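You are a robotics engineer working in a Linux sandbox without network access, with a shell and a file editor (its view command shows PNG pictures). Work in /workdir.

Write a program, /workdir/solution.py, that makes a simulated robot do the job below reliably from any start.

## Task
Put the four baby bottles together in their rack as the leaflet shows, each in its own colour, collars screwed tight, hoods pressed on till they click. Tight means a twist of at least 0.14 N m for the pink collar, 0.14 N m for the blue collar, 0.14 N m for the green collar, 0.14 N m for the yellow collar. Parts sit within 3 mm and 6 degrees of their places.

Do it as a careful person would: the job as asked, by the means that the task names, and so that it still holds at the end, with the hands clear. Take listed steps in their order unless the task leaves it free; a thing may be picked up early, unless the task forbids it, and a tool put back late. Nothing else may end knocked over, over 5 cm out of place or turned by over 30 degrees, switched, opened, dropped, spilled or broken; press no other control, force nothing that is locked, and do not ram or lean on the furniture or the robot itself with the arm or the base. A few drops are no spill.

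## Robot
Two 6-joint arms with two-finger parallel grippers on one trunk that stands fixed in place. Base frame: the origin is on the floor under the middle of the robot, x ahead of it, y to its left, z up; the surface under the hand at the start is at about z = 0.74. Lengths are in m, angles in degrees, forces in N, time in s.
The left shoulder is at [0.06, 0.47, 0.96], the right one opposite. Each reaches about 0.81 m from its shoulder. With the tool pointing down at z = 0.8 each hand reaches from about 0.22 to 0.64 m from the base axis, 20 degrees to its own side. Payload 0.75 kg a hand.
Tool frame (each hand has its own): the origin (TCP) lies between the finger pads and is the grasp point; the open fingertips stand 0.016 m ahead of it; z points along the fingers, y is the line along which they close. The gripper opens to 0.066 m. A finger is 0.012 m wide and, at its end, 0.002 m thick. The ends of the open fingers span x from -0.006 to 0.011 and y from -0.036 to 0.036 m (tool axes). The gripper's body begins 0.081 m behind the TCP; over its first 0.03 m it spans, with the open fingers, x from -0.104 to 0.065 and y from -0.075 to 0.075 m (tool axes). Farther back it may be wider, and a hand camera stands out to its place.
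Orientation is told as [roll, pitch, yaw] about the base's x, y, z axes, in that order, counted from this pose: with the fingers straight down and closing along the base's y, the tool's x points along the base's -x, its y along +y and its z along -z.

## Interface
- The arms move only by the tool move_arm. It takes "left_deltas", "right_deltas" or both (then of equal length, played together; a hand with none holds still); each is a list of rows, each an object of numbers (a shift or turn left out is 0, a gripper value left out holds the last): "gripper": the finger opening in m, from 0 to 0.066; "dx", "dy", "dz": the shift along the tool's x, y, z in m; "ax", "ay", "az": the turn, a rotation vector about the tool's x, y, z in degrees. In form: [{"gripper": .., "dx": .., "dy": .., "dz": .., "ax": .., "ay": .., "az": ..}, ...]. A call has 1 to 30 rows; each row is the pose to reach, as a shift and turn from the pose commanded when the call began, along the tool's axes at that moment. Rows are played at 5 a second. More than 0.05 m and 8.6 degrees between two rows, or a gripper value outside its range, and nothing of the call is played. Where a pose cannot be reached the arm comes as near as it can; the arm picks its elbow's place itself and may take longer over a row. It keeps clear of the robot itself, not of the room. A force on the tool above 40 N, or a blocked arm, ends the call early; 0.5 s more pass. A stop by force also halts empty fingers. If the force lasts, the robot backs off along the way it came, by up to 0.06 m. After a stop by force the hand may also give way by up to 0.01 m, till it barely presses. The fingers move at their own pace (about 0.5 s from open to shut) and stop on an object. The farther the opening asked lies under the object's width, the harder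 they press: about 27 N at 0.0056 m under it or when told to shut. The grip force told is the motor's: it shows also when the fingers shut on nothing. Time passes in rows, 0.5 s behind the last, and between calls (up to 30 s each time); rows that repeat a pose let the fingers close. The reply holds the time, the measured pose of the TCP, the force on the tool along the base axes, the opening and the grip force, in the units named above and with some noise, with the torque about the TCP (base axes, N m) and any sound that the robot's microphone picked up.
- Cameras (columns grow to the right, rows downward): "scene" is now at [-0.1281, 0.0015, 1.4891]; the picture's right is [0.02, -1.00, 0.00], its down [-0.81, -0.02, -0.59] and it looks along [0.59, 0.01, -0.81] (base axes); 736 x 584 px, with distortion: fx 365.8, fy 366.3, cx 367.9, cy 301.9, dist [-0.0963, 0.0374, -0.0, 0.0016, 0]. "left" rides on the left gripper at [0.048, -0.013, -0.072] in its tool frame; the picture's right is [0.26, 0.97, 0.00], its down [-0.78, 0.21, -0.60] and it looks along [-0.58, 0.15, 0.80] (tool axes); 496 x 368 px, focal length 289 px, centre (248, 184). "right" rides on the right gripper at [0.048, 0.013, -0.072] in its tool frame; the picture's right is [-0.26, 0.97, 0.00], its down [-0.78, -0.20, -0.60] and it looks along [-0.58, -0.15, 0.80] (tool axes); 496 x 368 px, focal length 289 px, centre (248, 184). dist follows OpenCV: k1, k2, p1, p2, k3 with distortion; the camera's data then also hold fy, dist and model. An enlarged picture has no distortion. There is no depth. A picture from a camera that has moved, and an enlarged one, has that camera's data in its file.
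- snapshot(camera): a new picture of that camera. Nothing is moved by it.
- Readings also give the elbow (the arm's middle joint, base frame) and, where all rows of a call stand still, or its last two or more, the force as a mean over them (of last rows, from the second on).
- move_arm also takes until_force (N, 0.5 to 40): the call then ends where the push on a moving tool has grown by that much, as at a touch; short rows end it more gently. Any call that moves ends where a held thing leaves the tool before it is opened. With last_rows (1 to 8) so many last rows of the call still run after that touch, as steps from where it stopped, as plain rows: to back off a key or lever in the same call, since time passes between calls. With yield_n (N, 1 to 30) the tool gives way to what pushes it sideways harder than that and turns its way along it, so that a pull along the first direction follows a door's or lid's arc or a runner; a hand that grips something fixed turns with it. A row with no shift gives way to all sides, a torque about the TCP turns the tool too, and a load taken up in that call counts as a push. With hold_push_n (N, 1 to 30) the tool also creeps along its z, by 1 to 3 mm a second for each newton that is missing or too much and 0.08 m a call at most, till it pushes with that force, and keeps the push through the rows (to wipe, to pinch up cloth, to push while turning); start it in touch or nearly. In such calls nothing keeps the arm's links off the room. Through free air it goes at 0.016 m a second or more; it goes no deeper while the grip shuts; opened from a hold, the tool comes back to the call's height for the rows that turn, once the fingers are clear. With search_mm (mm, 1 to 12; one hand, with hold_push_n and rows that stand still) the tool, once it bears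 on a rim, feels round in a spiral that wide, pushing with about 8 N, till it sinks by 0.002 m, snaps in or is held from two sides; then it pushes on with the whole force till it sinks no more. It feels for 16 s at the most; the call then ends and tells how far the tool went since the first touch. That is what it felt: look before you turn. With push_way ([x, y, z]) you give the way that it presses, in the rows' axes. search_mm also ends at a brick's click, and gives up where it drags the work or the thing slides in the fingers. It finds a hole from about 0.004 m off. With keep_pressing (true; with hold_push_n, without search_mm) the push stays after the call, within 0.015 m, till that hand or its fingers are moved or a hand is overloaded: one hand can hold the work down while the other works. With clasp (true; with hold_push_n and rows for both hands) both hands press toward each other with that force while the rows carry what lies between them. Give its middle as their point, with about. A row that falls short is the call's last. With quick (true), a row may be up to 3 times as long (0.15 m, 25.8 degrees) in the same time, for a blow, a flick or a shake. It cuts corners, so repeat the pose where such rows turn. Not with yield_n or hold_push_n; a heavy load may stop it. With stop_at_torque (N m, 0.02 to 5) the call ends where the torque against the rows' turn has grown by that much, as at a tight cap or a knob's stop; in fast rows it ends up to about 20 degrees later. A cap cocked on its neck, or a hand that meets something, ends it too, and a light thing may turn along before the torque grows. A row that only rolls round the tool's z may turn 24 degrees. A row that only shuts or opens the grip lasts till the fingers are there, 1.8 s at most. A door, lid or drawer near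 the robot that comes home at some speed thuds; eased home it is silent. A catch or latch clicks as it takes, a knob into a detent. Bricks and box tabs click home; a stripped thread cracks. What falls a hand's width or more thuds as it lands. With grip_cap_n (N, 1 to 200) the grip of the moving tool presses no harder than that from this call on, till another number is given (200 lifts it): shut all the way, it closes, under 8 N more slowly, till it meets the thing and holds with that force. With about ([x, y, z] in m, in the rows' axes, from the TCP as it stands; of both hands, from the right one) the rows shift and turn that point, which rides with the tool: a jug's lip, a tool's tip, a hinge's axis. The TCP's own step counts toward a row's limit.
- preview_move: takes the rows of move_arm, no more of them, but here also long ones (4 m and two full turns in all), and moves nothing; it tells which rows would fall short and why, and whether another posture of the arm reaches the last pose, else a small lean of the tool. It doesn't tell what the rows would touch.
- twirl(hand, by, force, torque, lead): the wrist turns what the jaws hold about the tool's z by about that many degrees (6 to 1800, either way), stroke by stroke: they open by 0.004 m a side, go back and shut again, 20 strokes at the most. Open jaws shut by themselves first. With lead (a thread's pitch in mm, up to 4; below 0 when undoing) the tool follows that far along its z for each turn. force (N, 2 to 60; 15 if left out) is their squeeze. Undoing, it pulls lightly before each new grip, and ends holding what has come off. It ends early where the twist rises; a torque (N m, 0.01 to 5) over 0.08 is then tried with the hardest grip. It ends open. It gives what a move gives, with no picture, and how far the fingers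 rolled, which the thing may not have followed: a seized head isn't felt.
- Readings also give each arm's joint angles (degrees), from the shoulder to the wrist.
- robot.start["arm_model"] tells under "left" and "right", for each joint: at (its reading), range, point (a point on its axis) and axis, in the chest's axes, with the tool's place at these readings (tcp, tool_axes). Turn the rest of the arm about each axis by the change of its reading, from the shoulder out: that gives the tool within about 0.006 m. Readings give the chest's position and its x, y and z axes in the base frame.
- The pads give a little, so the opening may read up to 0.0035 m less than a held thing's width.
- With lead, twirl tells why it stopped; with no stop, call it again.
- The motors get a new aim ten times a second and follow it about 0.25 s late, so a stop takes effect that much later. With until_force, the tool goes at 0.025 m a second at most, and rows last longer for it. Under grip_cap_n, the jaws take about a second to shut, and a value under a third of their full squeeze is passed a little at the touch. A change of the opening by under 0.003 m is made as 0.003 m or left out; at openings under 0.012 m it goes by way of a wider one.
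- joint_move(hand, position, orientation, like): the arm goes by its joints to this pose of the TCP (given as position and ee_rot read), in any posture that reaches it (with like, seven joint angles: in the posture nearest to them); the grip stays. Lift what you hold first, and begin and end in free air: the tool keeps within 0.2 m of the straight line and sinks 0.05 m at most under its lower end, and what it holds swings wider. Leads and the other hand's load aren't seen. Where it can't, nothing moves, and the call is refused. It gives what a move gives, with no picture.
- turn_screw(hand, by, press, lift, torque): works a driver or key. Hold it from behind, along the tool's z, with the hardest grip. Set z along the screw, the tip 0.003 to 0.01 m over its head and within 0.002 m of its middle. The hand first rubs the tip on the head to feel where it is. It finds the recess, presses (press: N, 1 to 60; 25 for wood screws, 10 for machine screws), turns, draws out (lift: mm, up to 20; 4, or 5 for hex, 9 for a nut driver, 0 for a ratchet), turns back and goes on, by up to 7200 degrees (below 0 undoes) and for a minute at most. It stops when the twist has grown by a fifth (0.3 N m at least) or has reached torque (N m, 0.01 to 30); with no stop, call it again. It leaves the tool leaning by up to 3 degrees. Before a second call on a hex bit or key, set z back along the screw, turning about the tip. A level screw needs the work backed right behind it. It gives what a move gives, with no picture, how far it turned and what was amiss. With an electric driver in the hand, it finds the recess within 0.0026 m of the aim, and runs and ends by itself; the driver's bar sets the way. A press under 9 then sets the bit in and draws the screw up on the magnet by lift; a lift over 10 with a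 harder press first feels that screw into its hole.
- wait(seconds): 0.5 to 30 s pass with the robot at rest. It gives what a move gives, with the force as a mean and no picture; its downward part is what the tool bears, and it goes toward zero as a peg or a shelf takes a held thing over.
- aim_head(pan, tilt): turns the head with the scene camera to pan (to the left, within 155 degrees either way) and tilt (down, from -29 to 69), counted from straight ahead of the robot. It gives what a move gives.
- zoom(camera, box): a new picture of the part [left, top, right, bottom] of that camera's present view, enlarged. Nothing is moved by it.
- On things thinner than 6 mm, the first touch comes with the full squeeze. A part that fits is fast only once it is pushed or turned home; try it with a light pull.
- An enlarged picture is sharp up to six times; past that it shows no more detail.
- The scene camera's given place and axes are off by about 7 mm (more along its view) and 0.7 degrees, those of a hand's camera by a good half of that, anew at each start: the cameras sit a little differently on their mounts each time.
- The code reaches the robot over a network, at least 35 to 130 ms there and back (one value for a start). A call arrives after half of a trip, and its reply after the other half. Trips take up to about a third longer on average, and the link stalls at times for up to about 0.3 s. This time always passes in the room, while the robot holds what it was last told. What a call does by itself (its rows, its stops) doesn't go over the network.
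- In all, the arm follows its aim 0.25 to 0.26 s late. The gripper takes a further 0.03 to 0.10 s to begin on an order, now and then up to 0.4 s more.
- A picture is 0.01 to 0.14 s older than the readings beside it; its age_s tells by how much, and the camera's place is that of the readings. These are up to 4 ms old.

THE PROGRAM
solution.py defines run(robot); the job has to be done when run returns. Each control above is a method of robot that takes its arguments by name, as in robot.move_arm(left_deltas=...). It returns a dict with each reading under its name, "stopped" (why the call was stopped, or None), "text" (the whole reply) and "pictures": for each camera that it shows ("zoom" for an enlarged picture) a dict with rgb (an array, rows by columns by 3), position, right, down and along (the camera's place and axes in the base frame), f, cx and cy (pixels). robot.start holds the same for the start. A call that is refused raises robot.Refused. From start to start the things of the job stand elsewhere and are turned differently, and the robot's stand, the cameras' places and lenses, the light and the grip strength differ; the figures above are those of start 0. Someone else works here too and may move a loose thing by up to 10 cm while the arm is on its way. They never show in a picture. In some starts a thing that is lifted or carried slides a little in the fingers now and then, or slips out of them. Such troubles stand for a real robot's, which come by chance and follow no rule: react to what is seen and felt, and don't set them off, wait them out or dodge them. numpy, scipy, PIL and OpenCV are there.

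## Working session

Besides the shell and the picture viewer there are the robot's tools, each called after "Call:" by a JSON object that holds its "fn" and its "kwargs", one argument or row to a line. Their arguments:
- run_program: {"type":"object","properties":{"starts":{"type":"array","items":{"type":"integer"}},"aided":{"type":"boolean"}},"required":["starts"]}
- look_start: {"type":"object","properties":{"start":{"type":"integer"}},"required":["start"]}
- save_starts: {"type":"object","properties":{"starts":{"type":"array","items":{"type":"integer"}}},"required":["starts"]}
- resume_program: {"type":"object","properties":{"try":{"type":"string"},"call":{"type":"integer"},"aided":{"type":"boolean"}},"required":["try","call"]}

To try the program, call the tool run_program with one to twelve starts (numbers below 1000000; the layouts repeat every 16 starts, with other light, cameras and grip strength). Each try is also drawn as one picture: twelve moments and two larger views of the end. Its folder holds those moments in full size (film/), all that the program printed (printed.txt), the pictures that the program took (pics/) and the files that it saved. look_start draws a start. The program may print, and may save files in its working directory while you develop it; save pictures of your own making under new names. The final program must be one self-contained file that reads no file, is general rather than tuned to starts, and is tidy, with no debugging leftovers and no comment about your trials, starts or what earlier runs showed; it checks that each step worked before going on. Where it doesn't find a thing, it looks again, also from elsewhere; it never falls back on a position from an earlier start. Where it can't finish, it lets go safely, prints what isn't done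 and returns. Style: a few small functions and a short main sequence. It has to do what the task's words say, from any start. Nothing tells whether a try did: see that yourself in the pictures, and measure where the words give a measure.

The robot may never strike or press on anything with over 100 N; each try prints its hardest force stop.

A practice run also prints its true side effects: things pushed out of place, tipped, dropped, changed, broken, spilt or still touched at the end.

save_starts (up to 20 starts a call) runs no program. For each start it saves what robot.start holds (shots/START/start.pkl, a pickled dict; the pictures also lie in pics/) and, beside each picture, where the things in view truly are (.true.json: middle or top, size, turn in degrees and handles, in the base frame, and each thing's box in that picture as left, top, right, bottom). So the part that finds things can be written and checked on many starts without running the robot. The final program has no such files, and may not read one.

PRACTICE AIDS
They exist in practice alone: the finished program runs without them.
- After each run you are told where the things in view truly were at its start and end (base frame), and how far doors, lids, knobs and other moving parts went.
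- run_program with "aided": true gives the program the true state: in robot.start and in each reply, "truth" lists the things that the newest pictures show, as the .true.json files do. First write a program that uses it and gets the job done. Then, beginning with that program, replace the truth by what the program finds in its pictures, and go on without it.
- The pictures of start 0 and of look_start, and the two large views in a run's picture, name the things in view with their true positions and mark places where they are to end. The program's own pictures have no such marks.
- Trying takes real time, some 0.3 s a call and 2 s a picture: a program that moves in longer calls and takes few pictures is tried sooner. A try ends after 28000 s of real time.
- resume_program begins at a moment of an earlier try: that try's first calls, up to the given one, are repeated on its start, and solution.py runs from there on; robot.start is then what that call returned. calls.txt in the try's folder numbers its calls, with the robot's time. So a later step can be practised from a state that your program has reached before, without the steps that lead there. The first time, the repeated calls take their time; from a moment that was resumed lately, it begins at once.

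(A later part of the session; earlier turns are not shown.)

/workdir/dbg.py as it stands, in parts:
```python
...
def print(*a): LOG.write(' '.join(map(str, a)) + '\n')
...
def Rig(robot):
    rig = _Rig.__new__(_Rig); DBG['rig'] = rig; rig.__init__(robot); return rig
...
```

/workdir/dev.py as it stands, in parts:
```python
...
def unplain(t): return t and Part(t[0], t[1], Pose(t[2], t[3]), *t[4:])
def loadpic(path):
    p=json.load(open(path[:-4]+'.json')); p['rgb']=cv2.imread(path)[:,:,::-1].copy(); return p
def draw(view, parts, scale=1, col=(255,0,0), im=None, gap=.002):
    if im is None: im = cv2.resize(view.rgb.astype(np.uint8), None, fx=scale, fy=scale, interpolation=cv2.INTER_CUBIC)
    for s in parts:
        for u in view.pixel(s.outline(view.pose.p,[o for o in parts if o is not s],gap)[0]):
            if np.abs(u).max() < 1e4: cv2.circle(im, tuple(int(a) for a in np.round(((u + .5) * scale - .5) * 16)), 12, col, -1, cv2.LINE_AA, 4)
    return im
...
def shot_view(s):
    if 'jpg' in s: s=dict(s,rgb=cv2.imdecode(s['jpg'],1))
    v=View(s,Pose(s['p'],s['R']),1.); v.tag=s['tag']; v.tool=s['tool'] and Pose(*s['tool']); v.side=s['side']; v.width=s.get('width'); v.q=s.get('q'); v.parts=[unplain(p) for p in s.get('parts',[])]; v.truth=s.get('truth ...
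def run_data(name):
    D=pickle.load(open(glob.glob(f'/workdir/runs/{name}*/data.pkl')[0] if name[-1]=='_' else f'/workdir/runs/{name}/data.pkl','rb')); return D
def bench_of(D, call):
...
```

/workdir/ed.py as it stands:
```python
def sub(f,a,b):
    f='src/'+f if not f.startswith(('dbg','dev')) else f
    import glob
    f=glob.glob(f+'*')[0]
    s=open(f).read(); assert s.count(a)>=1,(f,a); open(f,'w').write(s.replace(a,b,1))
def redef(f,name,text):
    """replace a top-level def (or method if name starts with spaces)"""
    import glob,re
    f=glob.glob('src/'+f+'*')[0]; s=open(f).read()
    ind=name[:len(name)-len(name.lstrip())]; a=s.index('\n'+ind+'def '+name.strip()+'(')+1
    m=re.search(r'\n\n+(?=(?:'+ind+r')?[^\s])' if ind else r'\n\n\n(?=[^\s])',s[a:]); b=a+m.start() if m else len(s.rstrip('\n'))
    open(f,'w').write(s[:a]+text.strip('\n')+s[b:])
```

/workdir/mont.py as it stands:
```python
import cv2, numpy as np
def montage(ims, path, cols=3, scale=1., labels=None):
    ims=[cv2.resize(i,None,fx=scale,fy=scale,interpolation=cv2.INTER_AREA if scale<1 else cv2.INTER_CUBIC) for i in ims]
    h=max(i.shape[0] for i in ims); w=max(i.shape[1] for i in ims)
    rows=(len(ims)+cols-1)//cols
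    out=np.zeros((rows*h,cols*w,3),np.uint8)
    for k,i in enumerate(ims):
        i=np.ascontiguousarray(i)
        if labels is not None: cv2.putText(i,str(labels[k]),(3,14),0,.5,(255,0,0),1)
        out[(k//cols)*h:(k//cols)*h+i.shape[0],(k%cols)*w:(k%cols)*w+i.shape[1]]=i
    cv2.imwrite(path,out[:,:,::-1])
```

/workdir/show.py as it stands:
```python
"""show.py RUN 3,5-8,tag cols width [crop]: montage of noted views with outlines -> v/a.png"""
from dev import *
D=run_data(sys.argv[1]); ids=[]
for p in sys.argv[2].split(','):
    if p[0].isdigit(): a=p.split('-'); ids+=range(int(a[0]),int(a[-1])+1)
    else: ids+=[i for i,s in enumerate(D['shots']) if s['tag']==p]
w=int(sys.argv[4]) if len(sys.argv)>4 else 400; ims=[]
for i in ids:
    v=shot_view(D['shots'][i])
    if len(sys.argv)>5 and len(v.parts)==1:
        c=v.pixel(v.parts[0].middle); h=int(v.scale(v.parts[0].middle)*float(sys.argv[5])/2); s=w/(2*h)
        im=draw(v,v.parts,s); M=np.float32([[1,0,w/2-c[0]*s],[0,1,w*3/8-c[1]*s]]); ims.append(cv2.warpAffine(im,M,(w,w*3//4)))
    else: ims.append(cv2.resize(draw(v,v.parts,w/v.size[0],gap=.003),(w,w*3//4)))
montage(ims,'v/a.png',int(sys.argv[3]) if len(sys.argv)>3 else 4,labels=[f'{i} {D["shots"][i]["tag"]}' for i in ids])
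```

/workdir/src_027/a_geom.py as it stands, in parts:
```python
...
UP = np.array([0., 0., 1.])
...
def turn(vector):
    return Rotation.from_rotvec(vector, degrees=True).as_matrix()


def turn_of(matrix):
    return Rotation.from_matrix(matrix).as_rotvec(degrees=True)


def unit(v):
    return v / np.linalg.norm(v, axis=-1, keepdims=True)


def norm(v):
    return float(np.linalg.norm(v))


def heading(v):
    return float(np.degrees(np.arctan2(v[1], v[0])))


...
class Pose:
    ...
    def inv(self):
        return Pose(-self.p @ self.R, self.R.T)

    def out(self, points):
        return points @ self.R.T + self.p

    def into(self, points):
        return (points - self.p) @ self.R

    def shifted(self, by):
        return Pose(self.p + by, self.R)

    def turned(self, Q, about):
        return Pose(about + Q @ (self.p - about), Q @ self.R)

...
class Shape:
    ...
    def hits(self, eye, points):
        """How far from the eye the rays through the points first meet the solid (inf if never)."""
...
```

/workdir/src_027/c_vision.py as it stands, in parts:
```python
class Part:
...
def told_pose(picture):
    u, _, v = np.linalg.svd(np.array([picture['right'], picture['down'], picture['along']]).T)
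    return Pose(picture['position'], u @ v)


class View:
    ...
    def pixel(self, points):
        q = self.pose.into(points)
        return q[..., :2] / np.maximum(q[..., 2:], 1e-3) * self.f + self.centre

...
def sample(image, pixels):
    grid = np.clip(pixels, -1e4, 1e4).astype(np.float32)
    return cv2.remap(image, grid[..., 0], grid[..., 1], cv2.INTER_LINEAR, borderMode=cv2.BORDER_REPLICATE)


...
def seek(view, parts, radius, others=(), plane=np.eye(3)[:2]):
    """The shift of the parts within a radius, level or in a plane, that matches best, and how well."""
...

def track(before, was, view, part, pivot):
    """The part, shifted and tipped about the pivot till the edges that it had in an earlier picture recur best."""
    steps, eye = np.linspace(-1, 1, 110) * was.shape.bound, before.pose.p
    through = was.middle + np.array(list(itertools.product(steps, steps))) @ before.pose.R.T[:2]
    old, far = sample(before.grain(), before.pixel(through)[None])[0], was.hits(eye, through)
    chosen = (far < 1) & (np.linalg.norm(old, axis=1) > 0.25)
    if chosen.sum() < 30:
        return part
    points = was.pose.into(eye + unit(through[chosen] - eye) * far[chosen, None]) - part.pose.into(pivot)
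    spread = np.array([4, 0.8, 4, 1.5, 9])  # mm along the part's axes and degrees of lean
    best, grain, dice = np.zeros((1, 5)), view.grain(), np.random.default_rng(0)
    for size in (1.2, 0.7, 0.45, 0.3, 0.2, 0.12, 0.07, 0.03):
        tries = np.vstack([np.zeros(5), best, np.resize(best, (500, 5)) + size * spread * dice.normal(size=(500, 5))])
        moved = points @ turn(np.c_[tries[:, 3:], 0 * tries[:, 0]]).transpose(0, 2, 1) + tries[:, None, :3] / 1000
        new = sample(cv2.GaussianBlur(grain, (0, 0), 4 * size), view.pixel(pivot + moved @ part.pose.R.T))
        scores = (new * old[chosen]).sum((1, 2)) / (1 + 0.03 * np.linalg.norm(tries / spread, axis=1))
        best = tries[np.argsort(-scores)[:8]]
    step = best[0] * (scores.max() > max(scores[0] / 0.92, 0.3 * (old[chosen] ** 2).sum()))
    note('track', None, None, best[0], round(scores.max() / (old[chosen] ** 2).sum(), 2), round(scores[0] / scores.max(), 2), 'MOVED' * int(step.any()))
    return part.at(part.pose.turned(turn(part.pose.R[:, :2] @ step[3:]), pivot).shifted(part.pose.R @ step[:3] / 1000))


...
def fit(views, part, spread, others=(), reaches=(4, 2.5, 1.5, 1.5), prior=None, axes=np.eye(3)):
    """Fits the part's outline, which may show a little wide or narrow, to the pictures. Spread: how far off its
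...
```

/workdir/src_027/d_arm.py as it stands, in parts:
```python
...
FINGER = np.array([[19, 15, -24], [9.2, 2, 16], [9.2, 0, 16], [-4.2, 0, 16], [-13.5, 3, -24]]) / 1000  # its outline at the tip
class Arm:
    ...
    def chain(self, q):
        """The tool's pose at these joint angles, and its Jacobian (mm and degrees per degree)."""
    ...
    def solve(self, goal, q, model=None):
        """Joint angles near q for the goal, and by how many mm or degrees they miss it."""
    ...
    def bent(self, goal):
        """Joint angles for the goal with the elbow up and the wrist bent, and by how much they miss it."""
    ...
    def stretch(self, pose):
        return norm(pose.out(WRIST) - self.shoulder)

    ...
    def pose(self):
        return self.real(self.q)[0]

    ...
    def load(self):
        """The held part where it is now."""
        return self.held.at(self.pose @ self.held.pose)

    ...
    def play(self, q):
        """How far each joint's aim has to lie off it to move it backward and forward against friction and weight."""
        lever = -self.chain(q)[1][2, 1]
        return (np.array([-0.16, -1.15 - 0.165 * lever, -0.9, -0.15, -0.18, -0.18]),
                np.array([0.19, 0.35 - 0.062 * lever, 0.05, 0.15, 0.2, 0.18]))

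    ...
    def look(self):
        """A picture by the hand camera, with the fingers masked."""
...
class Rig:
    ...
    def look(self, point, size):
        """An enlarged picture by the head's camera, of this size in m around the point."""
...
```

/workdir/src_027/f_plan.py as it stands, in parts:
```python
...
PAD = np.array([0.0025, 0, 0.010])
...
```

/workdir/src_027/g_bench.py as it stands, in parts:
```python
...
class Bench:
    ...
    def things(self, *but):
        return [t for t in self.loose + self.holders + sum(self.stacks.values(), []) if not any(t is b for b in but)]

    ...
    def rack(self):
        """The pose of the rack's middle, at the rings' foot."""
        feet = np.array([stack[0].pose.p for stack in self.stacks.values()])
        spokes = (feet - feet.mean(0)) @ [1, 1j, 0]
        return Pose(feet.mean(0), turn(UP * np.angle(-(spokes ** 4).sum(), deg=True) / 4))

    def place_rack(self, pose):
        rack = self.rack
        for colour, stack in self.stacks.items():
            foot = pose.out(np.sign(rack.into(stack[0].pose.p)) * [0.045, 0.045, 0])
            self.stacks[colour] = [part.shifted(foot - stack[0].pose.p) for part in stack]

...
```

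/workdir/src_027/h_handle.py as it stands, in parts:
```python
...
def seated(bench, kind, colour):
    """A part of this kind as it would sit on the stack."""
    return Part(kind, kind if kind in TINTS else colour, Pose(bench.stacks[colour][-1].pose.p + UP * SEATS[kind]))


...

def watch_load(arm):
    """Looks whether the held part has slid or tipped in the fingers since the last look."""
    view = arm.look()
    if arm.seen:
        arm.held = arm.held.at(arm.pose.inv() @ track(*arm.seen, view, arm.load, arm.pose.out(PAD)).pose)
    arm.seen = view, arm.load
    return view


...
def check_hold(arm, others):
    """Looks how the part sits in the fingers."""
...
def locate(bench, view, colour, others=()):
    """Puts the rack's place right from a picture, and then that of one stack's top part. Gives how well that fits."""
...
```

View /workdir/v/a.png

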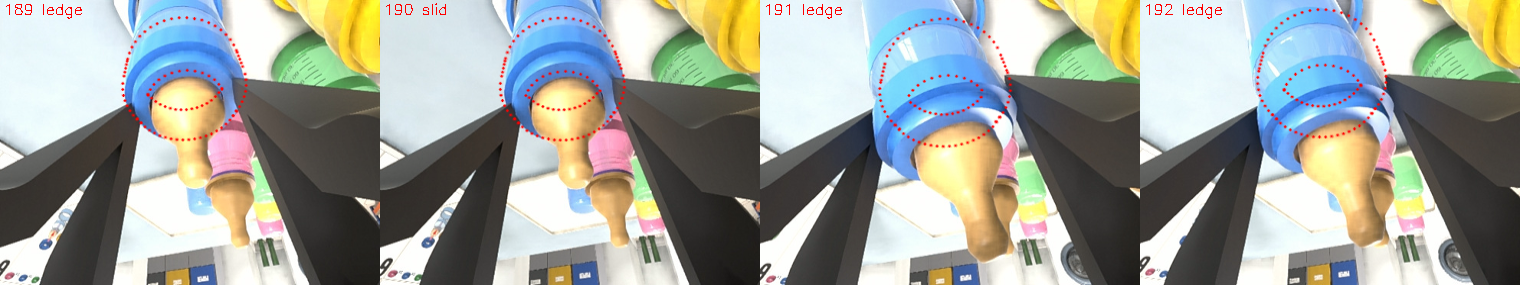

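```bash
cd /workdir; cat dev.py | head -40; cat e4.py; cat > t61.py <<'E'
from dev import *
import pickle
rows=pickle.load(open('ledge.pkl','rb'))
for lo,hi in((35,38),(38,41),(41,44),(44,48),(48,54),(54,60),(60,70),(70,120)):
    R=[r for r in rows if lo<=np.median(r['q'])<hi]
    if R:
        e=np.concatenate([r['e'] for r in R]); w=np.concatenate([r['w'] for r in R])
        print(lo,hi,len(R),'n',len(e),'mean %.1f sd %.1f low %.2f high %.2f'%(e.mean(),e.std(),np.mean(w>.0468),np.mean(w<.042)))
D=pickle.load(open('runs/029_start213/data.pkl','rb'))
class R: start=D['start']
rig=Rig(R); S=list(D['states'].values())[3]
for a,s in zip(rig.arms,S['arms']): a.errors=s['errors']; print(a.errors[:6].round(1))
a=rig.right
for q2 in (0,5,10,15,20,25,30,35,40,45,50,55,60,70): print(q2, round(a.stretch(a.chain(np.array([40,30,q2,0,70,0.]))[0]),4),end='; ')
print(a.limits, a.play(np.array([40,45,40,0,70,0.])))
E
python3 t61.py
```

```text
import glob, pickle, json, sys
def note(tag, view, part, *info): print('  ', tag, part if not isinstance(part, list) else '', *info)
exec('\n'.join(open(f).read() for f in sorted(glob.glob('/workdir/src/*.py'))), globals())
from mont import montage
np.set_printoptions(precision=2,suppress=True,linewidth=170)
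def unplain(t): return t and Part(t[0], t[1], Pose(t[2], t[3]), *t[4:])
def loadpic(path):
    p=json.load(open(path[:-4]+'.json')); p['rgb']=cv2.imread(path)[:,:,::-1].copy(); return p
def draw(view, parts, scale=1, col=(255,0,0), im=None, gap=.002):
    if im is None: im = cv2.resize(view.rgb.astype(np.uint8), None, fx=scale, fy=scale, interpolation=cv2.INTER_CUBIC)
    for s in parts:
        for u in view.pixel(s.outline(view.pose.p,[o for o in parts if o is not s],gap)[0]):
            if np.abs(u).max() < 1e4: cv2.circle(im, tuple(int(a) for a in np.round(((u + .5) * scale - .5) * 16)), 12, col, -1, cv2.LINE_AA, 4)
    return im
def truth_parts(T):
    out=[]
    for t in T:
        n=t['name'].split(); kind={'tube':'vent'}.get(n[-1],n[-1]); col=n[0] if n[0] in COLOURS else kind
        if kind=='rack':
            R=turn([0,0,t['yaw']+90])
            out+=[Part('ring',c,Pose(np.r_[t['centre'][:2],.769-SHAPES['ring'].height]+R@[a*.045,b*.045,0])) for c,a,b in (('pink',1,1),('blue',1,-1),('green',-1,1),('yellow',-1,-1))]
        elif t['tilt']==0: out.append(Part(kind,col,Pose(np.r_[t['centre'][:2],t['foot_top_z'][0]])))
    return out
def shot_view(s):
    if 'jpg' in s: s=dict(s,rgb=cv2.imdecode(s['jpg'],1))
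    v=View(s,Pose(s['p'],s['R']),1.); v.tag=s['tag']; v.tool=s['tool'] and Pose(*s['tool']); v.side=s['side']; v.width=s.get('width'); v.q=s.get('q'); v.parts=[unplain(p) for p in s.get('parts',[])]; v.truth=s.get('truth'); return v
def run_data(name):
    D=pickle.load(open(glob.glob(f'/workdir/runs/{name}*/data.pkl')[0] if name[-1]=='_' else f'/workdir/runs/{name}/data.pkl','rb')); return D
def bench_of(D, call):
    class R: start=D['start']
    rig=Rig(R); bench=Bench(rig); S=D['states'][call]
    rig.errors, rig.head = S['errors'], D['head']
    for a, s in zip(rig.arms, S['arms']): a.__dict__.update(s); a.held = unplain(s['held']); a.q=a.aim.copy()
    bench.loose, bench.holders, bench.askew = ([unplain(p) for p in S[k]] for k in ('loose', 'holders', 'askew'))
    bench.stacks = {c: [unplain(p) for p in s] for c, s in S['stacks'].items()}; bench.edge, bench.done = S['edge'], S['done']
    return bench

def note(*a): pass
import pickle
def run(robot):
    rig = Rig(robot); rng = np.random.default_rng(1); log = []
    park(rig.left, [Part('bottle','pink',Pose([0.5,0,0.8]))])
    arm = rig.right
    home = arm.facing(np.array([0.40, -0.04, 0.90]))
    travel(arm, home, [Part('bottle','pink',Pose([0.5,0,0.8]))])
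    def raw(dq, tag):
        a, q = arm.aim.copy(), arm.q.copy()
        r = arm.play_aims([arm.aim + dq], None)
        log.append(dict(tag=tag, aim0=a, aim=arm.aim.copy(), q0=q, q=arm.q.copy(), force=arm.force.copy(), torque=np.array(r['right_torque']), t=r['time_s']))
    # staircases: all joints together
    step = np.array([0.08, 0.3, 0.15, 0.08, 0.08, 0.08])
    for cycle in range(3):
        for way in (-1, 1):
            for i in range(16): raw(way * step, 'stair')
    for i in range(12): raw(np.zeros(6), 'zero')
    for i in range(6):
        raw(-step * 14, 'big'); raw(step * 14, 'big')
    for i in range(5):
        for w in (0.03, 0.06):
            q = arm.q.copy(); r = arm.grip(w)
            log.append(dict(tag='grip', aim0=arm.aim.copy(), aim=arm.aim.copy(), q0=q, q=arm.q.copy(), force=arm.force.copy(), torque=np.array(r['right_torque']), t=r['time_s']))
        raw(-step * 14, 'big')
        for w in (0.03, 0.06):
            q = arm.q.copy(); r = arm.grip(w)
            log.append(dict(tag='grip', aim0=arm.aim.copy(), aim=arm.aim.copy(), q0=q, q=arm.q.copy(), force=arm.force.copy(), torque=np.array(r['right_torque']), t=r['time_s']))
        raw(step * 14, 'big')
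    pickle.dump(dict(log=log, play=arm.play(arm.q), J=arm.chain(arm.q)[1]), open('data.pkl', 'wb'))
35 38 2 n 25 mean 0.7 sd 2.1 low 0.20 high 0.28
38 41 6 n 35 mean 0.4 sd 1.9 low 0.09 high 0.09
41 44 7 n 56 mean -0.1 sd 2.9 low 0.18 high 0.12
44 48 4 n 26 mean 0.9 sd 1.7 low 0.00 high 0.15
48 54 4 n 17 mean 1.1 sd 1.8 low 0.12 high 0.18
54 60 23 n 84 mean 0.2 sd 1.7 low 0.07 high 0.07
60 70 14 n 49 mean 0.3 sd 1.2 low 0.08 high 0.04
70 120 30 n 100 mean -0.3 sd 1.0 low 0.07 high 0.00
[-2.  -0.1 -0.3  6.4  1.3 -0. ]
[ 1.2 -0.3 -0.1 -3.9 -0.8 -0.2]
0 0.6028; 5 0.6048; 10 0.6056; 15 0.6054; 20 0.6039; 25 0.6013; 30 0.5976; 35 0.5927; 40 0.5867; 45 0.5796; 50 0.5714; 55 0.5621; 60 0.5517; 70 0.5278; [[-171.  171.]
 [-100.   66.]
 [   6.  174.]
 [-171.  171.]
 [-101.  122.]
 [-171.  171.]] (array([-0.16, -2.99, -0.9 , -0.15, -0.18, -0.18]), array([ 0.19, -0.34,  0.05,  0.15,  0.2 ,  0.18]))
```

```bash
cd /workdir; cat > t62.py <<'E'
from dev import *
import dev
D=run_data('029_start211'); calls=[c for c,s in D['states'].items() if s['tag']=='collar']
bench=bench_of(D,calls[1]); arm=bench.rig.right
print({c:[p.kind[0] for p in s] for c,s in bench.stacks.items()}, bench.rack.p)
class R:
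    n=0
    def snapshot(self,camera): return dict(pictures={camera:loadpic(f'runs/028_start211/pics/{R.n}_right.png')})
bench.rig.robot=R()
def at(n,w):
    R.n=n; told=told_pose(loadpic(f'runs/028_start211/pics/{n}_right.png'))@arm.mount.inv(); arm.width=w
    arm.q=arm.solve(told,arm.bent(told)[0],arm.chain)[0]
ims=[];labels=[]
part=[p for p in bench.loose if str(p)=='pink collar'][0]
at(686,.066); v=arm.look(); part=fit([v],part.shifted(seek(v,[part],.012)[0]),[5,5,2,.1,.1])[0]
at(690,.066); part,sh,_=fit([arm.look()],part,[1.5,1.5,1,.3,.3]); print(part.middle*1000,sh)
at(697,.0522); held=arm.pose.inv()@part.pose; held=held@Pose([0,0,0],turn(UP*(heading(held.R[1])-90))); held=held.shifted([0,-held.out(UP*.003)[1],0])
arm.held=part.at(held); bench.loose=[]; check_hold(arm,[]); print('tilt',180-arm.held.pose.lean, 'pad in part',arm.held.pose.into(PAD)*1000)
at(701,.0522); bench.place_rack(bench.rack.shifted([0,.002,0])); v=check_hold(arm,bench.things()); locate(bench,v,'pink',[arm.load])
for p in bench.stacks['pink']: print(p,p.pose.p*1000)
ims.append(draw(v,[arm.load]+bench.stacks['pink'][1:],2)[:480,100:700]); labels.append(701)
seat=seated(bench,'collar','pink').pose.p
for n in (707,709,711,717,719,722,724,730,732,735,737,743,745,748,754,756,762):
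    at(n,.0522); v=watch_load(arm); X=unit(arm.pose.R[:,0]*[1,1,0]); F=np.array([X,np.cross(UP,X),UP])
    print(n,'foot-seat',F@(arm.load.pose.p-seat)*1000,'axis',(F@arm.load.pose.axis)[:2]*57.3,'tool tilt %.1f'%(180-arm.pose.lean),'pad',F@(arm.pose.out(PAD)-seat)*1000)
    if n in(707,709,711,717,722): ims.append(draw(v,[arm.load]+bench.stacks['pink'][1:],2)[:540,200:800]); labels.append(n)
montage(ims,'v/a.png',3,.8,labels)
E
python3 t62.py
```

```text
{'green': ['r', 'b', 'v', 't'], 'blue': ['r', 'b', 'v', 't'], 'pink': ['r', 'b', 'v', 't'], 'yellow': ['r', 'b', 'v', 't']} [ 0.36 -0.    0.75]
[ 420.67 -390.13  754.55] 0.9020618556701031
   hold pink collar 0.88 [ 0.69 -0.13  0.47] 0.88 [ 0.8  -0.17  0.38] [-0.2  -0.06  0.  ] 0.0522
tilt 19.866926365660987 pad in part [-0.57  0.16  8.71]
   track None [-0.01  0.02  0.06 -0.01 -0.02] 0.55 1.0 
   hold pink collar 0.99 [-0.49  0.02  0.43] 0.99 [-0.72  0.05  0.66] [ 0.09 -0.05  0.  ] 0.0522
   refine None rt [ 0.36  2.72 -0.12  0.4   0.03 -0.24  0.09]
   locate teat 0.94 [0.22 0.4  0.1 ]
pink ring [402.64  48.06 749.38]
pink bottle [402.64  48.06 748.88]
vent [402.88  48.23 804.18]
teat [403.1   48.63 849.18]
   track None [-0.04 -0.01  0.22  0.37  3.09] 0.53 0.71 MOVED
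707 foot-seat [-0.53  0.16  9.81] axis [-2.94  0.3 ] tool tilt 19.9 pad [-0.93  0.05 17.86]
   track None [-0.75  0.45  3.74  0.05  1.6 ] 0.48 0.68 MOVED
709 foot-seat [0.15 0.06 9.5 ] axis [-4.39  0.2 ] tool tilt 20.1 pad [-1.02  0.38 13.77]
   track None [-0.13 -0.04 -0.08 -0.01  0.81] 0.71 0.97 
711 foot-seat [ 0.29 -0.02 13.91] axis [-4.38  0.3 ] tool tilt 20.1 pad [-0.88  0.31 18.17]
   track None [ 0.12 -0.01  0.01 -0.09  1.09] 0.67 0.88 MOVED
717 foot-seat [-1.61  1.39 10.33] axis [-1.61 -0.37] tool tilt 24.0 pad [-2.46  1.66 14.64]
   track None [ 0.38  0.02  0.31 -0.22  2.46] 0.64 0.69 MOVED
719 foot-seat [-3.73  1.18  7.7 ] axis [-2.95 -0.35] tool tilt 25.1 pad [-4.29  1.47 11.69]
   track None [-0.01 -0.03  1.23 -0.16  0.19] 0.66 0.66 MOVED
722 foot-seat [-3.03  1.45  8.53] axis [-3.48 -0.87] tool tilt 24.8 pad [-3.57  1.69 11.28]
   track None [ 0.24 -0.02  0.24 -0.15  1.76] 0.68 0.79 MOVED
724 foot-seat [-1.29  2.21 10.42] axis [-6.04 -1.4 ] tool tilt 24.0 pad [-1.7   2.41 12.93]
   track None [ 0.02 -0.04  0.06 -0.14  0.53] 0.67 0.95 
730 foot-seat [-4.15 -0.53  9.4 ] axis [ 0.23 -0.22] tool tilt 30.2 pad [-4.29 -0.28 11.93]
   track None [ 0.43  0.08  0.24 -0.08  0.48] 0.71 0.83 MOVED
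732 foot-seat [-3.81 -0.09  7.51] axis [-0.38 -0.16] tool tilt 30.1 pad [-3.54  0.24  9.8 ]
   track None [ 0.04 -0.01  0.03 -0.01  0.04] 0.83 1.0 
735 foot-seat [-4.17  0.15  7.39] axis [-0.28 -0.36] tool tilt 30.2 pad [-3.9   0.47  9.68]
   track None [-0.17 -0.    0.04 -0.   -0.07] 0.75 0.99 
737 foot-seat [-4.61  0.28 11.09] axis [-0.95 -0.42] tool tilt 29.5 pad [-4.37  0.6  13.39]
   track None [-0.04 -0.01 -0.04 -0.01  0.19] 0.7 1.0 
743 foot-seat [-1.16 -2.37  8.52] axis [ 0.01 -0.15] tool tilt 30.5 pad [-0.87 -2.03 10.8 ]
   track None [-0.01  0.02  0.06 -0.01 -0.02] 0.84 1.0 
745 foot-seat [-3.59 -2.33  6.97] axis [-0.   -0.08] tool tilt 30.5 pad [-3.31 -1.99  9.26]
   track None [ -1.72   0.79   4.65  -1.21 -12.32] 0.39 0.64 MOVED
748 foot-seat [-0.13 -2.47  7.16] axis [12.17 -1.31] tool tilt 30.4 pad [-1.08 -1.38  4.68]
   track None [-0.08 -0.05  0.62  0.11  0.11] 0.69 0.81 MOVED
754 foot-seat [ 0.1  -2.16  7.08] axis [11.95 -1.3 ] tool tilt 30.3 pad [-1.05 -1.11  4.01]
   track None [-0.42  0.06  0.17 -0.1  -1.24] 0.66 0.84 MOVED
756 foot-seat [ 3.64 -3.18  7.14] axis [12.23 -1.49] tool tilt 29.3 pad [ 2.02 -2.06  4.  ]
   track None [-0.76  0.07  0.28  0.06 -9.97] 0.36 0.6 MOVED
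762 foot-seat [ 5.91 -3.5  12.03] axis [6.82 0.32] tool tilt 13.9 pad [ 3.85 -2.44  8.39]
```

View /workdir/v/a.png

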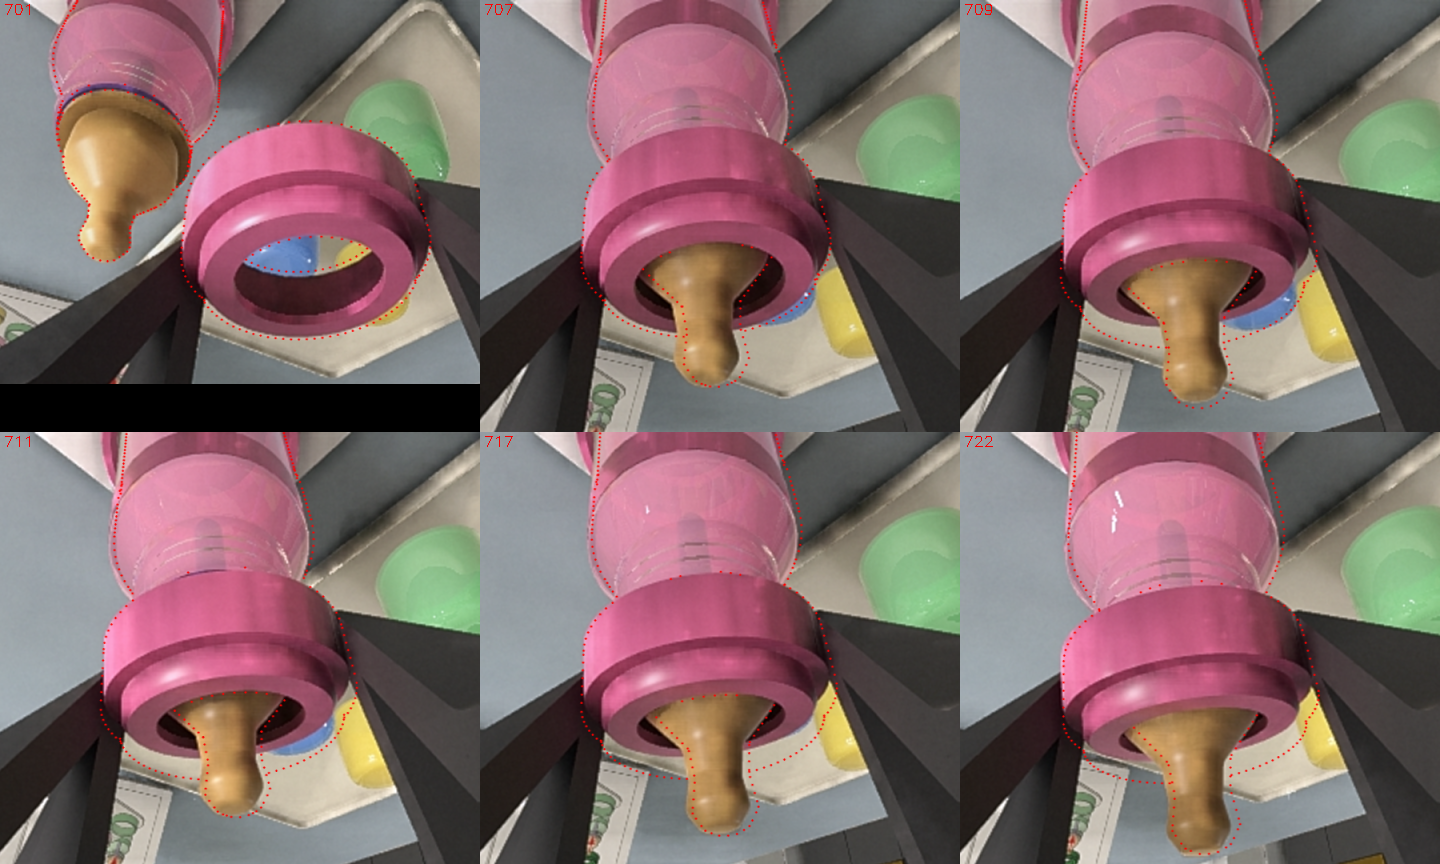

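```bash
cd /workdir; sed '/^for n in (707/,$d' t62.py > t63.py; cat >> t63.py <<'E'
def scan(before,was,view,part,pivot):
    steps, eye = np.linspace(-1, 1, 110) * was.shape.bound, before.pose.p
    through = was.middle + np.array(list(itertools.product(steps, steps))) @ before.pose.R.T[:2]
    old, far = sample(before.grain(), before.pixel(through)[None])[0], was.hits(eye, through)
    chosen = (far < 1) & (np.linalg.norm(old, axis=1) > 0.25)
    points = was.pose.into(eye + unit(through[chosen] - eye) * far[chosen, None]) - part.pose.into(pivot)
    grain=view.grain(); out=[]
    for a in range(-4,22,1):
        tries=np.array([(x,0,z,0,a) for x in np.arange(-2,2.1,.5) for z in np.arange(-4,6,.25)])
        moved = points @ turn(np.c_[tries[:, 3:], 0 * tries[:, 0]]).transpose(0, 2, 1) + tries[:, None, :3] / 1000
        s=(sample(grain, view.pixel(pivot + moved @ part.pose.R.T))*old[chosen]).sum((1,2))/(old[chosen]**2).sum()
        out.append('%d:%.2f(%.1f,%.1f)'%(a,s.max(),*tries[s.argmax()][[0,2]]))
    print(' '.join(out))
ref=arm.seen; h0=arm.held
at(707,.0522); watch_load(arm); at(709,.0522); v=arm.look(); scan(*arm.seen,v,arm.load,arm.pose.out(PAD))
arm.held=h0; scan(*ref,v,arm.load,arm.pose.out(PAD))
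for n in (707,709,711,717,719,722,724,730,737,748,762):
    at(n,.0522); v=arm.look(); part=arm.load; pads=arm.pose@Pose(PAD); others=bench.stacks['pink']
    A=range(-6,40,2); opts=[part.at(part.pose.turned(turn(part.pose.R[:,1]*a),pads.p)) for a in A]
    sh=[fit([v],o,[.5,.3,.5,.2,.3],others,(1.5,1.5),axes=o.pose.R)[1] for o in opts]
    print(n,A[np.argmax(sh)],' '.join('%d'%(100*s) for s in sh))
E
python3 t63.py | tail -n 15; grep -h "down .* collar" -B1 runs/02[5679]_*/log.txt | grep "track.*MOVED" | cut -c1-90 | head -50; grep -h "down .* collar 0.007" runs/02[5679]_*/log.txt | wc -l
```

```text
teat [403.1   48.63 849.18]
   track None [-0.04 -0.01  0.22  0.37  3.09] 0.53 0.71 MOVED
-4:0.41(1.5,1.8) -3:0.42(2.0,3.2) -2:0.44(2.0,2.8) -1:0.46(1.0,3.0) 0:0.47(0.0,3.5) 1:0.47(0.0,3.2) 2:0.47(-0.5,3.2) 3:0.46(-0.5,3.0) 4:0.46(0.0,2.0) 5:0.47(0.5,1.0) 6:0.48(0.5,0.5) 7:0.49(0.0,0.5) 8:0.49(0.0,0.2) 9:0.48(-0.5,0.2) 10:0.46(-0.5,-0.2) 11:0.43(-0.5,-0.8) 12:0.40(-1.0,-0.8) 13:0.38(0.0,-2.0) 14:0.35(-0.5,-2.0) 15:0.32(-1.5,-0.2) 16:0.31(-1.0,-1.0) 17:0.30(-0.5,-3.8) 18:0.29(-1.5,-1.5) 19:0.28(-1.0,-2.5) 20:0.28(-1.5,-2.5) 21:0.27(-2.0,-2.5)
-4:0.28(0.0,4.2) -3:0.30(2.0,4.8) -2:0.32(2.0,4.8) -1:0.34(2.0,4.2) 0:0.35(2.0,3.8) 1:0.36(2.0,3.5) 2:0.37(1.0,4.0) 3:0.38(-0.5,4.8) 4:0.39(-1.0,4.8) 5:0.39(-1.0,4.2) 6:0.39(-1.5,4.2) 7:0.40(-1.0,3.2) 8:0.41(-1.0,3.0) 9:0.43(0.0,1.2) 10:0.47(0.5,0.5) 11:0.49(-0.5,1.0) 12:0.49(-0.5,0.8) 13:0.47(-1.0,0.8) 14:0.44(-2.0,1.2) 15:0.41(-1.5,0.2) 16:0.39(-1.5,-0.5) 17:0.37(-2.0,-0.5) 18:0.35(-2.0,-0.8) 19:0.34(0.0,-3.8) 20:0.33(-0.5,-3.5) 21:0.32(-1.0,-3.5)
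707 4 73 78 84 87 89 98 93 84 77 67 58 58 51 46 41 37 36 34 30 26 18 24 21
709 12 59 65 76 74 68 83 85 94 97 98 94 76 61 52 44 39 41 38 37 24 20 22 22
711 12 56 61 72 64 61 69 78 87 97 100 97 79 68 53 42 39 37 31 32 23 12 20 21
717 12 47 60 58 58 59 66 68 80 87 95 93 91 72 63 56 43 40 41 35 29 18 22 23
719 18 51 45 46 49 56 53 54 67 84 82 95 94 97 84 66 68 58 44 37 36 21 28 24
722 18 42 42 46 48 52 53 57 59 69 80 86 91 94 92 84 67 61 54 50 43 22 38 34
724 18 35 37 39 42 44 42 43 46 52 55 76 88 90 90 88 80 66 59 52 45 21 32 34
730 20 33 32 27 36 38 43 49 47 53 60 64 73 85 92 91 83 80 69 58 38 28 32 34
737 22 29 28 25 31 35 34 39 41 47 51 61 69 78 84 89 85 82 66 54 34 24 32 41
748 0 48 44 48 52 48 51 47 48 38 20 30 46 37 45 27 30 26 25 30 22 26 14 18
762 20 27 26 26 25 22 23 20 21 29 26 26 32 32 35 31 32 31 29 25 24 17 14 0
565s c440  track  [-0.057 0.005 0.994 0.035 0.693] 0.71 0.85 MOVED 
690s c519  track  [-0.090 0.013 0.351 -0.229 1.227] 0.7 0.91 MOVED 
1002s c724  track  [0.027 -0.021 0.155 -0.046 0.841] 0.68 0.91 MOVED 
966s c690  track  [-0.0 -0.0 0.3 -0.5 4.8] 0.67 0.83 MOVED 
969s c693  track  [-1.6 -0.3 5.6 0.3 -5.5] 0.55 0.41 MOVED 
684s c548  track  [0.1 -0.0 0.2 -0.0 1.5] 0.61 0.86 MOVED 
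686s c550  track  [0.1 -0.0 -0.0 0.2 3.7] 0.66 0.74 MOVED 
691s c555  track  [-0.5 0.0 1.1 -0.2 -4.2] 0.69 0.76 MOVED 
1016s c772  track  [0.1 -0.0 -2.9 -0.4 2.0] 0.61 0.66 MOVED 
1018s c774  track  [0.217 0.007 0.848 -0.133 -0.444] 0.69 0.82 MOVED 
844s c626  track  [0.012 -0.070 0.542 0.195 0.462] 0.67 0.88 MOVED 
1028s c755  track  [-0.067 0.035 0.511 0.194 0.294] 0.57 0.92 MOVED 
775s c579  track  [0.039 0.014 0.514 0.061 0.754] 0.68 0.9 MOVED 
1052s c771  track  [-0.2 -0.0 2.0 0.4 -0.5] 0.56 0.75 MOVED 
1258s c907  track  [-0.1 -0.1 1.4 -0.2 0.5] 0.51 0.66 MOVED 
756s c543  track  [-0.218 0.004 0.979 -0.007 0.293] 0.6 0.9 MOVED 
578s c453  track  [0.3 0.0 0.2 -0.3 6.5] 0.68 0.8 MOVED 
584s c459  track  [-0.3 -0.0 0.7 0.2 -8.0] 0.65 0.75 MOVED 
866s c636  track  [-0.077 0.016 0.450 0.073 1.061] 0.78 0.91 MOVED 
1146s c867  track  [0.3 0.0 0.2 0.1 1.4] 0.7 0.88 MOVED 
646s c499  track  [0.0 0.1 -2.0 0.5 3.8] 0.65 0.86 MOVED 
649s c501  track  [-0.2 -0.2 2.8 -0.1 5.8] 0.6 0.54 MOVED 
655s c507  track  [-0.4 0.1 1.0 -0.3 -11.4] 0.61 0.68 MOVED 
793s c600  track  [0.1 -0.1 0.8 0.3 4.5] 0.75 0.75 MOVED 
806s c613  track  [-0.4 -0.1 3.1 0.3 -0.6] 0.79 0.69 MOVED 
990s c747  track  [0.3 0.0 0.2 -0.1 1.5] 0.8 0.89 MOVED 
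578s c456  track  [-0.0 0.1 0.4 -0.1 1.8] 0.7 0.89 MOVED 
746s c561  track  [-0.1 -0.1 1.7 -0.2 0.5] 0.68 0.69 MOVED 
891s c653  track  [-0.075 -0.074 1.051 0.047 1.260] 0.57 0.72 MOVED 
600s c476  track  [0.2 -0.0 0.2 0.1 3.8] 0.71 0.78 MOVED 
603s c479  track  [-0.5 0.1 1.5 -0.2 -3.4] 0.72 0.83 MOVED 
744s c572  track  [0.220 -0.054 0.146 -0.013 1.156] 0.83 0.88 MOVED 
797s c601  track  [0.2 0.0 0.2 0.2 9.1] 0.56 0.63 MOVED 
802s c606  track  [-0.6 0.0 1.5 0.0 -8.6] 0.61 0.64 MOVED 
944s c696  track  [0.0 -0.0 0.2 -0.1 1.3] 0.55 0.86 MOVED 
1085s c784  track  [-0.007 -0.011 0.372 -0.197 0.687] 0.56 0.9 MOVED 
610s c462  track  [0.2 -0.0 0.3 0.2 5.3] 0.6 0.81 MOVED 
617s c468  track  [-0.3 0.1 0.6 -0.4 -6.1] 0.55 0.74 MOVED 
797s c596  track  [-0.2 0.0 0.4 0.2 5.0] 0.63 0.77 MOVED 
803s c602  track  [-0.2 -0.1 0.2 -0.1 -4.2] 0.62 0.77 MOVED 
1036s c745  track  [0.0 0.1 0.4 0.2 2.2] 0.66 0.83 MOVED 
1040s c748  track  [-0.6 0.0 0.2 -0.1 -1.5] 0.65 0.84 MOVED 
595s c470  track  [0.2 0.0 0.2 0.1 3.1] 0.59 0.8 MOVED 
599s c473  track  [0.1 0.0 0.6 -0.3 3.0] 0.58 0.76 MOVED 
606s c479  track  [-0.6 0.0 0.8 -0.0 -6.4] 0.6 0.72 MOVED 
892s c668  track  [0.0 -0.1 0.0 -0.5 6.8] 0.51 0.62 MOVED 
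897s c673  track  [-0.3 -0.0 0.5 -0.0 -3.3] 0.62 0.78 MOVED 
901s c676  track  [-0.3 0.0 0.4 -0.0 -2.0] 0.75 0.9 MOVED 
762s c579  track  [0.0 -0.1 0.3 0.0 2.4] 0.51 0.84 MOVED 
764s c581  track  [-0.2 -0.0 0.1 0.0 -1.6] 0.69 0.89 MOVED 
94
```

```bash
cd /workdir && cp -r src src_029 && python3 - <<'E'
from ed import *
sub('c_', "def track(before, was, view, part, pivot):", "def track(before, was, view, part, pivot, hiders):")
sub('c_', """    chosen = (far < 1) & (np.linalg.norm(old, axis=1) > 0.25)
""", """    chosen = (far < 1) & (np.linalg.norm(old, axis=1) > 0.25)
    for hider in hiders:
        chosen &= cv2.dilate(np.uint8(hider.hits(eye, through) < np.minimum(far, 1)).reshape(110, 110), np.ones((11, 11))).ravel() == 0
""")
sub('h_', "def watch_load(arm):", "def watch_load(arm, hiders=()):")
sub('h_', "arm.pose.out(PAD)).pose)", "arm.pose.out(PAD), hiders).pose)")
E
sed -i 's/v=watch_load(arm);/v=watch_load(arm,bench.stacks["pink"][-1:]);/' t62.py; python3 t62.py | tail -n 34 | paste - - | sed 's/track None//;s/foot-seat//;s/pad.*//' | cut -c1-150
cat > t64.py <<'E'
from dev import *
import dev,sys
dev.note=lambda *a:None
res=[]
for f in sorted(glob.glob('runs/02[5679]_*/data.pkl'))[int(sys.argv[1])::2]:
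    D=pickle.load(open(f,'rb')); S=D['shots']
    for i,s in enumerate(S):
        if s['tag']=='hold' and s['parts'][0][0]=='collar' and S[i+1]['tag']=='locate' and S[i+2]['tag']=='down':
            def V(s):
                v=shot_view(s)
                for side in (-1, 1):
                    c = v.pixel(v.tool.out((FINGER + [0, v.width / 2, 0]) * [1, side, 1])); c[[0, -1]] += 8 * (c[[0, -1]] - c[[1, -2]]); cv2.fillPoly(v.clear, [c.astype(np.int32)], 0)
                return v
            v0=V(s); teat=unplain(S[i+1]['parts'][0]); was=v0.parts[0]; stack=[Part('bottle',was.colour,Pose(teat.pose.p-UP*.1003)),teat]; j=i+2
            while S[j]['tag']=='down':
                v=V(S[j]); part=was.at(v.tool@v0.tool.inv()@was.pose)
                new=track(v0,was,v,part,v.tool.out(PAD),[teat]); old=v.parts[0]
                sh=[fit([v],o,[.5,.3,.5,.2,.3],stack,(1.5,1.5),axes=o.pose.R)[1] for o in(old,new)]
                d=(new.pose.p-old.pose.p)[2]*1000; a=norm(turn_of(new.pose.R@old.pose.R.T))
                res.append(sh)
                if abs(d)>1.5 or a>2.5 or sh[1]<.6: print(f[5:-9],j,was.colour,'share %.2f -> %.2f dz %.1f lean %.1f -> %.1f'%(*sh,d,old.pose.lean,new.pose.lean),flush=True)
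                v0,was,j=v,new,j+1
print(len(res),np.mean(res,0))
E
(OMP_NUM_THREADS=1 python3 t64.py 0 > o1.txt & OMP_NUM_THREADS=1 python3 t64.py 1 > o2.txt; wait); cat o1.txt o2.txt
```

```text
    [ 0.06 -0.02  0.13  0.38  3.08] 0.52 0.71 MOVED	707  [-0.63  0.17  9.71] axis [-2.92  0.31] tool tilt 19.9 
    [0.23 0.19 0.15 1.01 7.51] 0.64 0.59 MOVED	709  [0.08 0.18 5.87] axis [-10.23   1.18] tool tilt 20.1 
    [ 0.01 -0.04  0.07 -0.01  0.3 ] 0.84 0.97 	711  [ 0.22  0.1  10.27] axis [-10.21   1.28] tool tilt 20.1 
    [ 0.15 -0.03 -0.1  -0.04  1.49] 0.8 0.84 MOVED	717  [-1.83  1.56  6.58] axis [-7.86  0.69] tool tilt 24.0 
    [-0.39  0.11  0.67 -0.01  3.29] 0.74 0.57 MOVED	719  [-3.05  1.25  4.37] axis [-10.01   0.9 ] tool tilt 25.1 
    [ 0.12  0.09  0.89 -0.01  0.7 ] 0.69 0.63 MOVED	722  [-2.48  1.42  4.85] axis [-11.02   0.56] tool tilt 24.8 
    [0.07 0.01 0.29 0.01 2.11] 0.72 0.73 MOVED	724  [-0.41  2.17  6.82] axis [-13.86   0.23] tool tilt 24.0 
    [ 0.05 -0.05  0.07 -0.18  0.52] 0.73 0.94 	730  [-3.68 -0.64  5.73] axis [-7.71  1.3 ] tool tilt 30.2 
    [-0.03  0.05  0.17 -0.08  1.44] 0.76 0.81 MOVED	732  [-2.76 -0.16  3.8 ] axis [-9.27  1.33] tool tilt 30.1 
    [ 0.04 -0.01  0.03 -0.01  0.04] 0.83 1.0 	735  [-3.12  0.08  3.67] axis [-9.17  1.15] tool tilt 30.2 
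    [-0.03 -0.    0.04 -0.03 -0.23] 0.82 0.99 	737  [-3.52  0.22  7.39] axis [-9.83  1.1 ] tool tilt 29.5 
    [-0.02  0.01  0.03 -0.04  0.03] 0.8 1.0 	743  [-0.13 -2.44  4.8 ] axis [-8.89  1.34] tool tilt 30.5 
    [0. 0. 0. 0. 0.] 0.88 1.0 	745  [-2.56 -2.41  3.26] axis [-8.9  1.4] tool tilt 30.5 
    [-0.1   0.06  1.71 -1.58 -8.98] 0.47 0.62 MOVED	748  [-1.45 -1.64  0.33] axis [-0.   -0.17] tool tilt 30.4 
    [ 0.07 -0.08  0.61  0.22 -0.28] 0.71 0.77 MOVED	754  [-1.5  -1.31  0.27] axis [ 0.16 -0.04] tool tilt 30.3 
    [-0.33  0.05  0.11 -0.03 -1.9 ] 0.66 0.73 MOVED	756  [ 1.84 -2.29  0.37] axis [ 1.11 -0.16] tool tilt 29.3 
    [ -0.46   0.03   1.38  -0.6  -18.29] 0.45 0.33 MOVED	762  [ 3.59 -2.73  6.23] axis [3.94 0.99] tool tilt 13.9 
135 [0.9 0.9]
139 [0.9 0.9]
```

```bash
cd /workdir; sed -n 541,570p runs/029_start212/log.txt | grep -v "tray\|refine" | cut -c1-190; grep -h "seat .* hood" runs/02[5679]_*/log.txt | awk '{print $5}' | sort | uniq -c; grep -h "seat .* hood" runs/02[5679]_*/log.txt | sed 's/|.*//' | awk '$NF>3' | cut -c1-100
```

```text
1367s c1004  plan blue hood left 1.7 20 0.05 20 
1370s c1008 #238 last blue hood 0.69 [0.836 -0.400 -0.216] 0.066  | T d=[6.7 -5.0 -0.0] tilt 0
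1375s c1013  at  [0.145 -0.693 -1.154] [-0.8 0.0 -3.7] 
1377s c1015  shut  0.0503 [1.5 -1.1 0.4] 
1377s c1016 #239 hold blue hood 0.86 [-1.239 0.562 0.450] 0.92 [-1.4 0.5 1.1] [0.0 -2.2 0.0] 0.0503  | T d=[5.4 -3.9 0.3] tilt 0
1382s c1020  track  [-0.274 0.003 0.134 -0.004 -0.059] 0.63 1  
1382s c1020 #240 hold blue hood 0.87 [0.593 0.074 -0.458] 0.87 [1.291 0.166 -0.808] [0.0 -1.7 -0.0] 0.0503  | T d=[2.9 -4.6 -0.9] tilt 1
1382s c1020 #241 locate blue collar 0.97 [-0.314 1.072 -0.194]  | T d=[1.8 -4.7 0.1] tilt 0
1389s c1025  above  [0.6 -1.2 48.8] 
1393s c1029 #242 down blue hood [0.4 -0.9 -2.7] [4.9 -6.2 10.7]  | T d=[2.2 -4.5 -2.5] tilt 0
1398s c1034 #243 seat blue hood 0.8 0.9 [0.7 -6.9 2.0] 2.8  | T d=[-2.5 1.4 3.3] tilt 17
1401s c1036 #244 seat blue hood 0.73 0.85 [4.9 -12.6 -2.9] 16.1  | T d=[1.7 -4.3 -1.6] tilt 17
Trouble: the hood does not sit on the blue stack.
1408s c1043 #247 survey  1 of 0 7 
== hood t=1408 call 1043 cpu 175 mem 642
1415s c1045 #248 examine blue hood (14 0.850 0.88 1.00) [0.1 -0.3 1.5]  | T d=[1.7 -4.6 -0.1] tilt 17
1415s c1045  plan blue hood left 58.4 27 0.05 40 
1425s c1049 #249 examine blue hood (20 0.850 0.87 0.97) [0.028 0.614 -0.028]  | T d=[1.8 -4.0 -0.2] tilt 17
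1425s c1049  plan blue hood right 57.6 29 0.05 10 
1435s c1053 #250 examine blue hood (13 0.850 0.78 0.99) [0.405 -0.330 0.259]  | T d=[2.2 -4.3 0.1] tilt 17
1435s c1053  plan blue hood left 57.5 27 0.05 40 
1447s c1059 #251 last blue hood 0.82 [-0.923 1.065 -0.051] 0.0649  | T d=[1.3 -3.2 0.0] tilt 17
1452s c1064  at  [0.906 -0.260 0.992] [-3.9 6.3 -1.3] 
1455s c1066  shut  0.0507 [0.793 0.931 -0.880] 
1455s c1067 #252 hold blue hood 0.81 [-0.795 0.573 -0.330] 0.82 [-1.013 0.838 -0.134] [0.9 2.2 0.0] 0.0507  | T d=[1.0 -2.5 -0.0] tilt 17
1460s c1071  track  [2.0 0.1 -0.3 0.1 0.4] 0.43 0.91 MOVED 
     28 blue
     22 green
     22 pink
     22 yellow
1224s c913 #206 seat blue hood 0.74 0.85 [-0.159 -0.461 -0.016] 8.5 
1370s c994 #226 seat blue hood 0.72 0.82 [8.1 -4.8 0.9] 13.6 
1373s c996 #227 seat blue hood 0.62 0.72 [10.3 -7.8 -2.3] 5.8 
1316s c952 #234 seat blue hood 0.64 0.86 [0.534 -0.908 0.349] 20.2 
1401s c1036 #244 seat blue hood 0.73 0.85 [4.9 -12.6 -2.9] 16.1  
```

```bash
cd /workdir && python3 show.py 029_start212 240,242,243,244 4 380; grep -h "down .* hood" runs/02[5679]_*/log.txt | sed 's/|.*//;s/[][]/ /g' | awk '{printf "%.1f ", $9}'
```

```text
-3.5 -0.7 -1.2 -1.6 -0.6 -1.2 -1.1 -1.3 -1.0 -5.6 -1.3 -0.8 -1.4 -1.1 -1.0 -2.2 -1.2 -2.2 -0.4 1.9 -1.2 -2.8 -1.8 -0.7 -0.9 -1.6 -0.6 -0.6 -3.9 -0.3 -0.4 -0.7 -0.6 -2.0 -1.3 -0.4 -0.5 -0.9 -2.3 -0.5 -2.3 -1.4 -1.8 -1.6 -1.1 0.5 -0.5 -1.7 1.2 0.4 -1.1 -1.4 -0.7 -3.0 0.2 -1.1 -1.4 -1.8 -2.5 -1.6 0.5 -2.6 -1.3 -0.6 -1.3 -2.2 -1.8 0.1 -1.4 -0.0 -0.7 -0.4 -0.9 -1.2 -0.1 -0.6 -1.2 -1.9 -0.5 -0.9 -1.6 -1.0 -1.6 -0.9 -2.2 -2.9 -0.6 0.2 -2.7 -1.2 
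```

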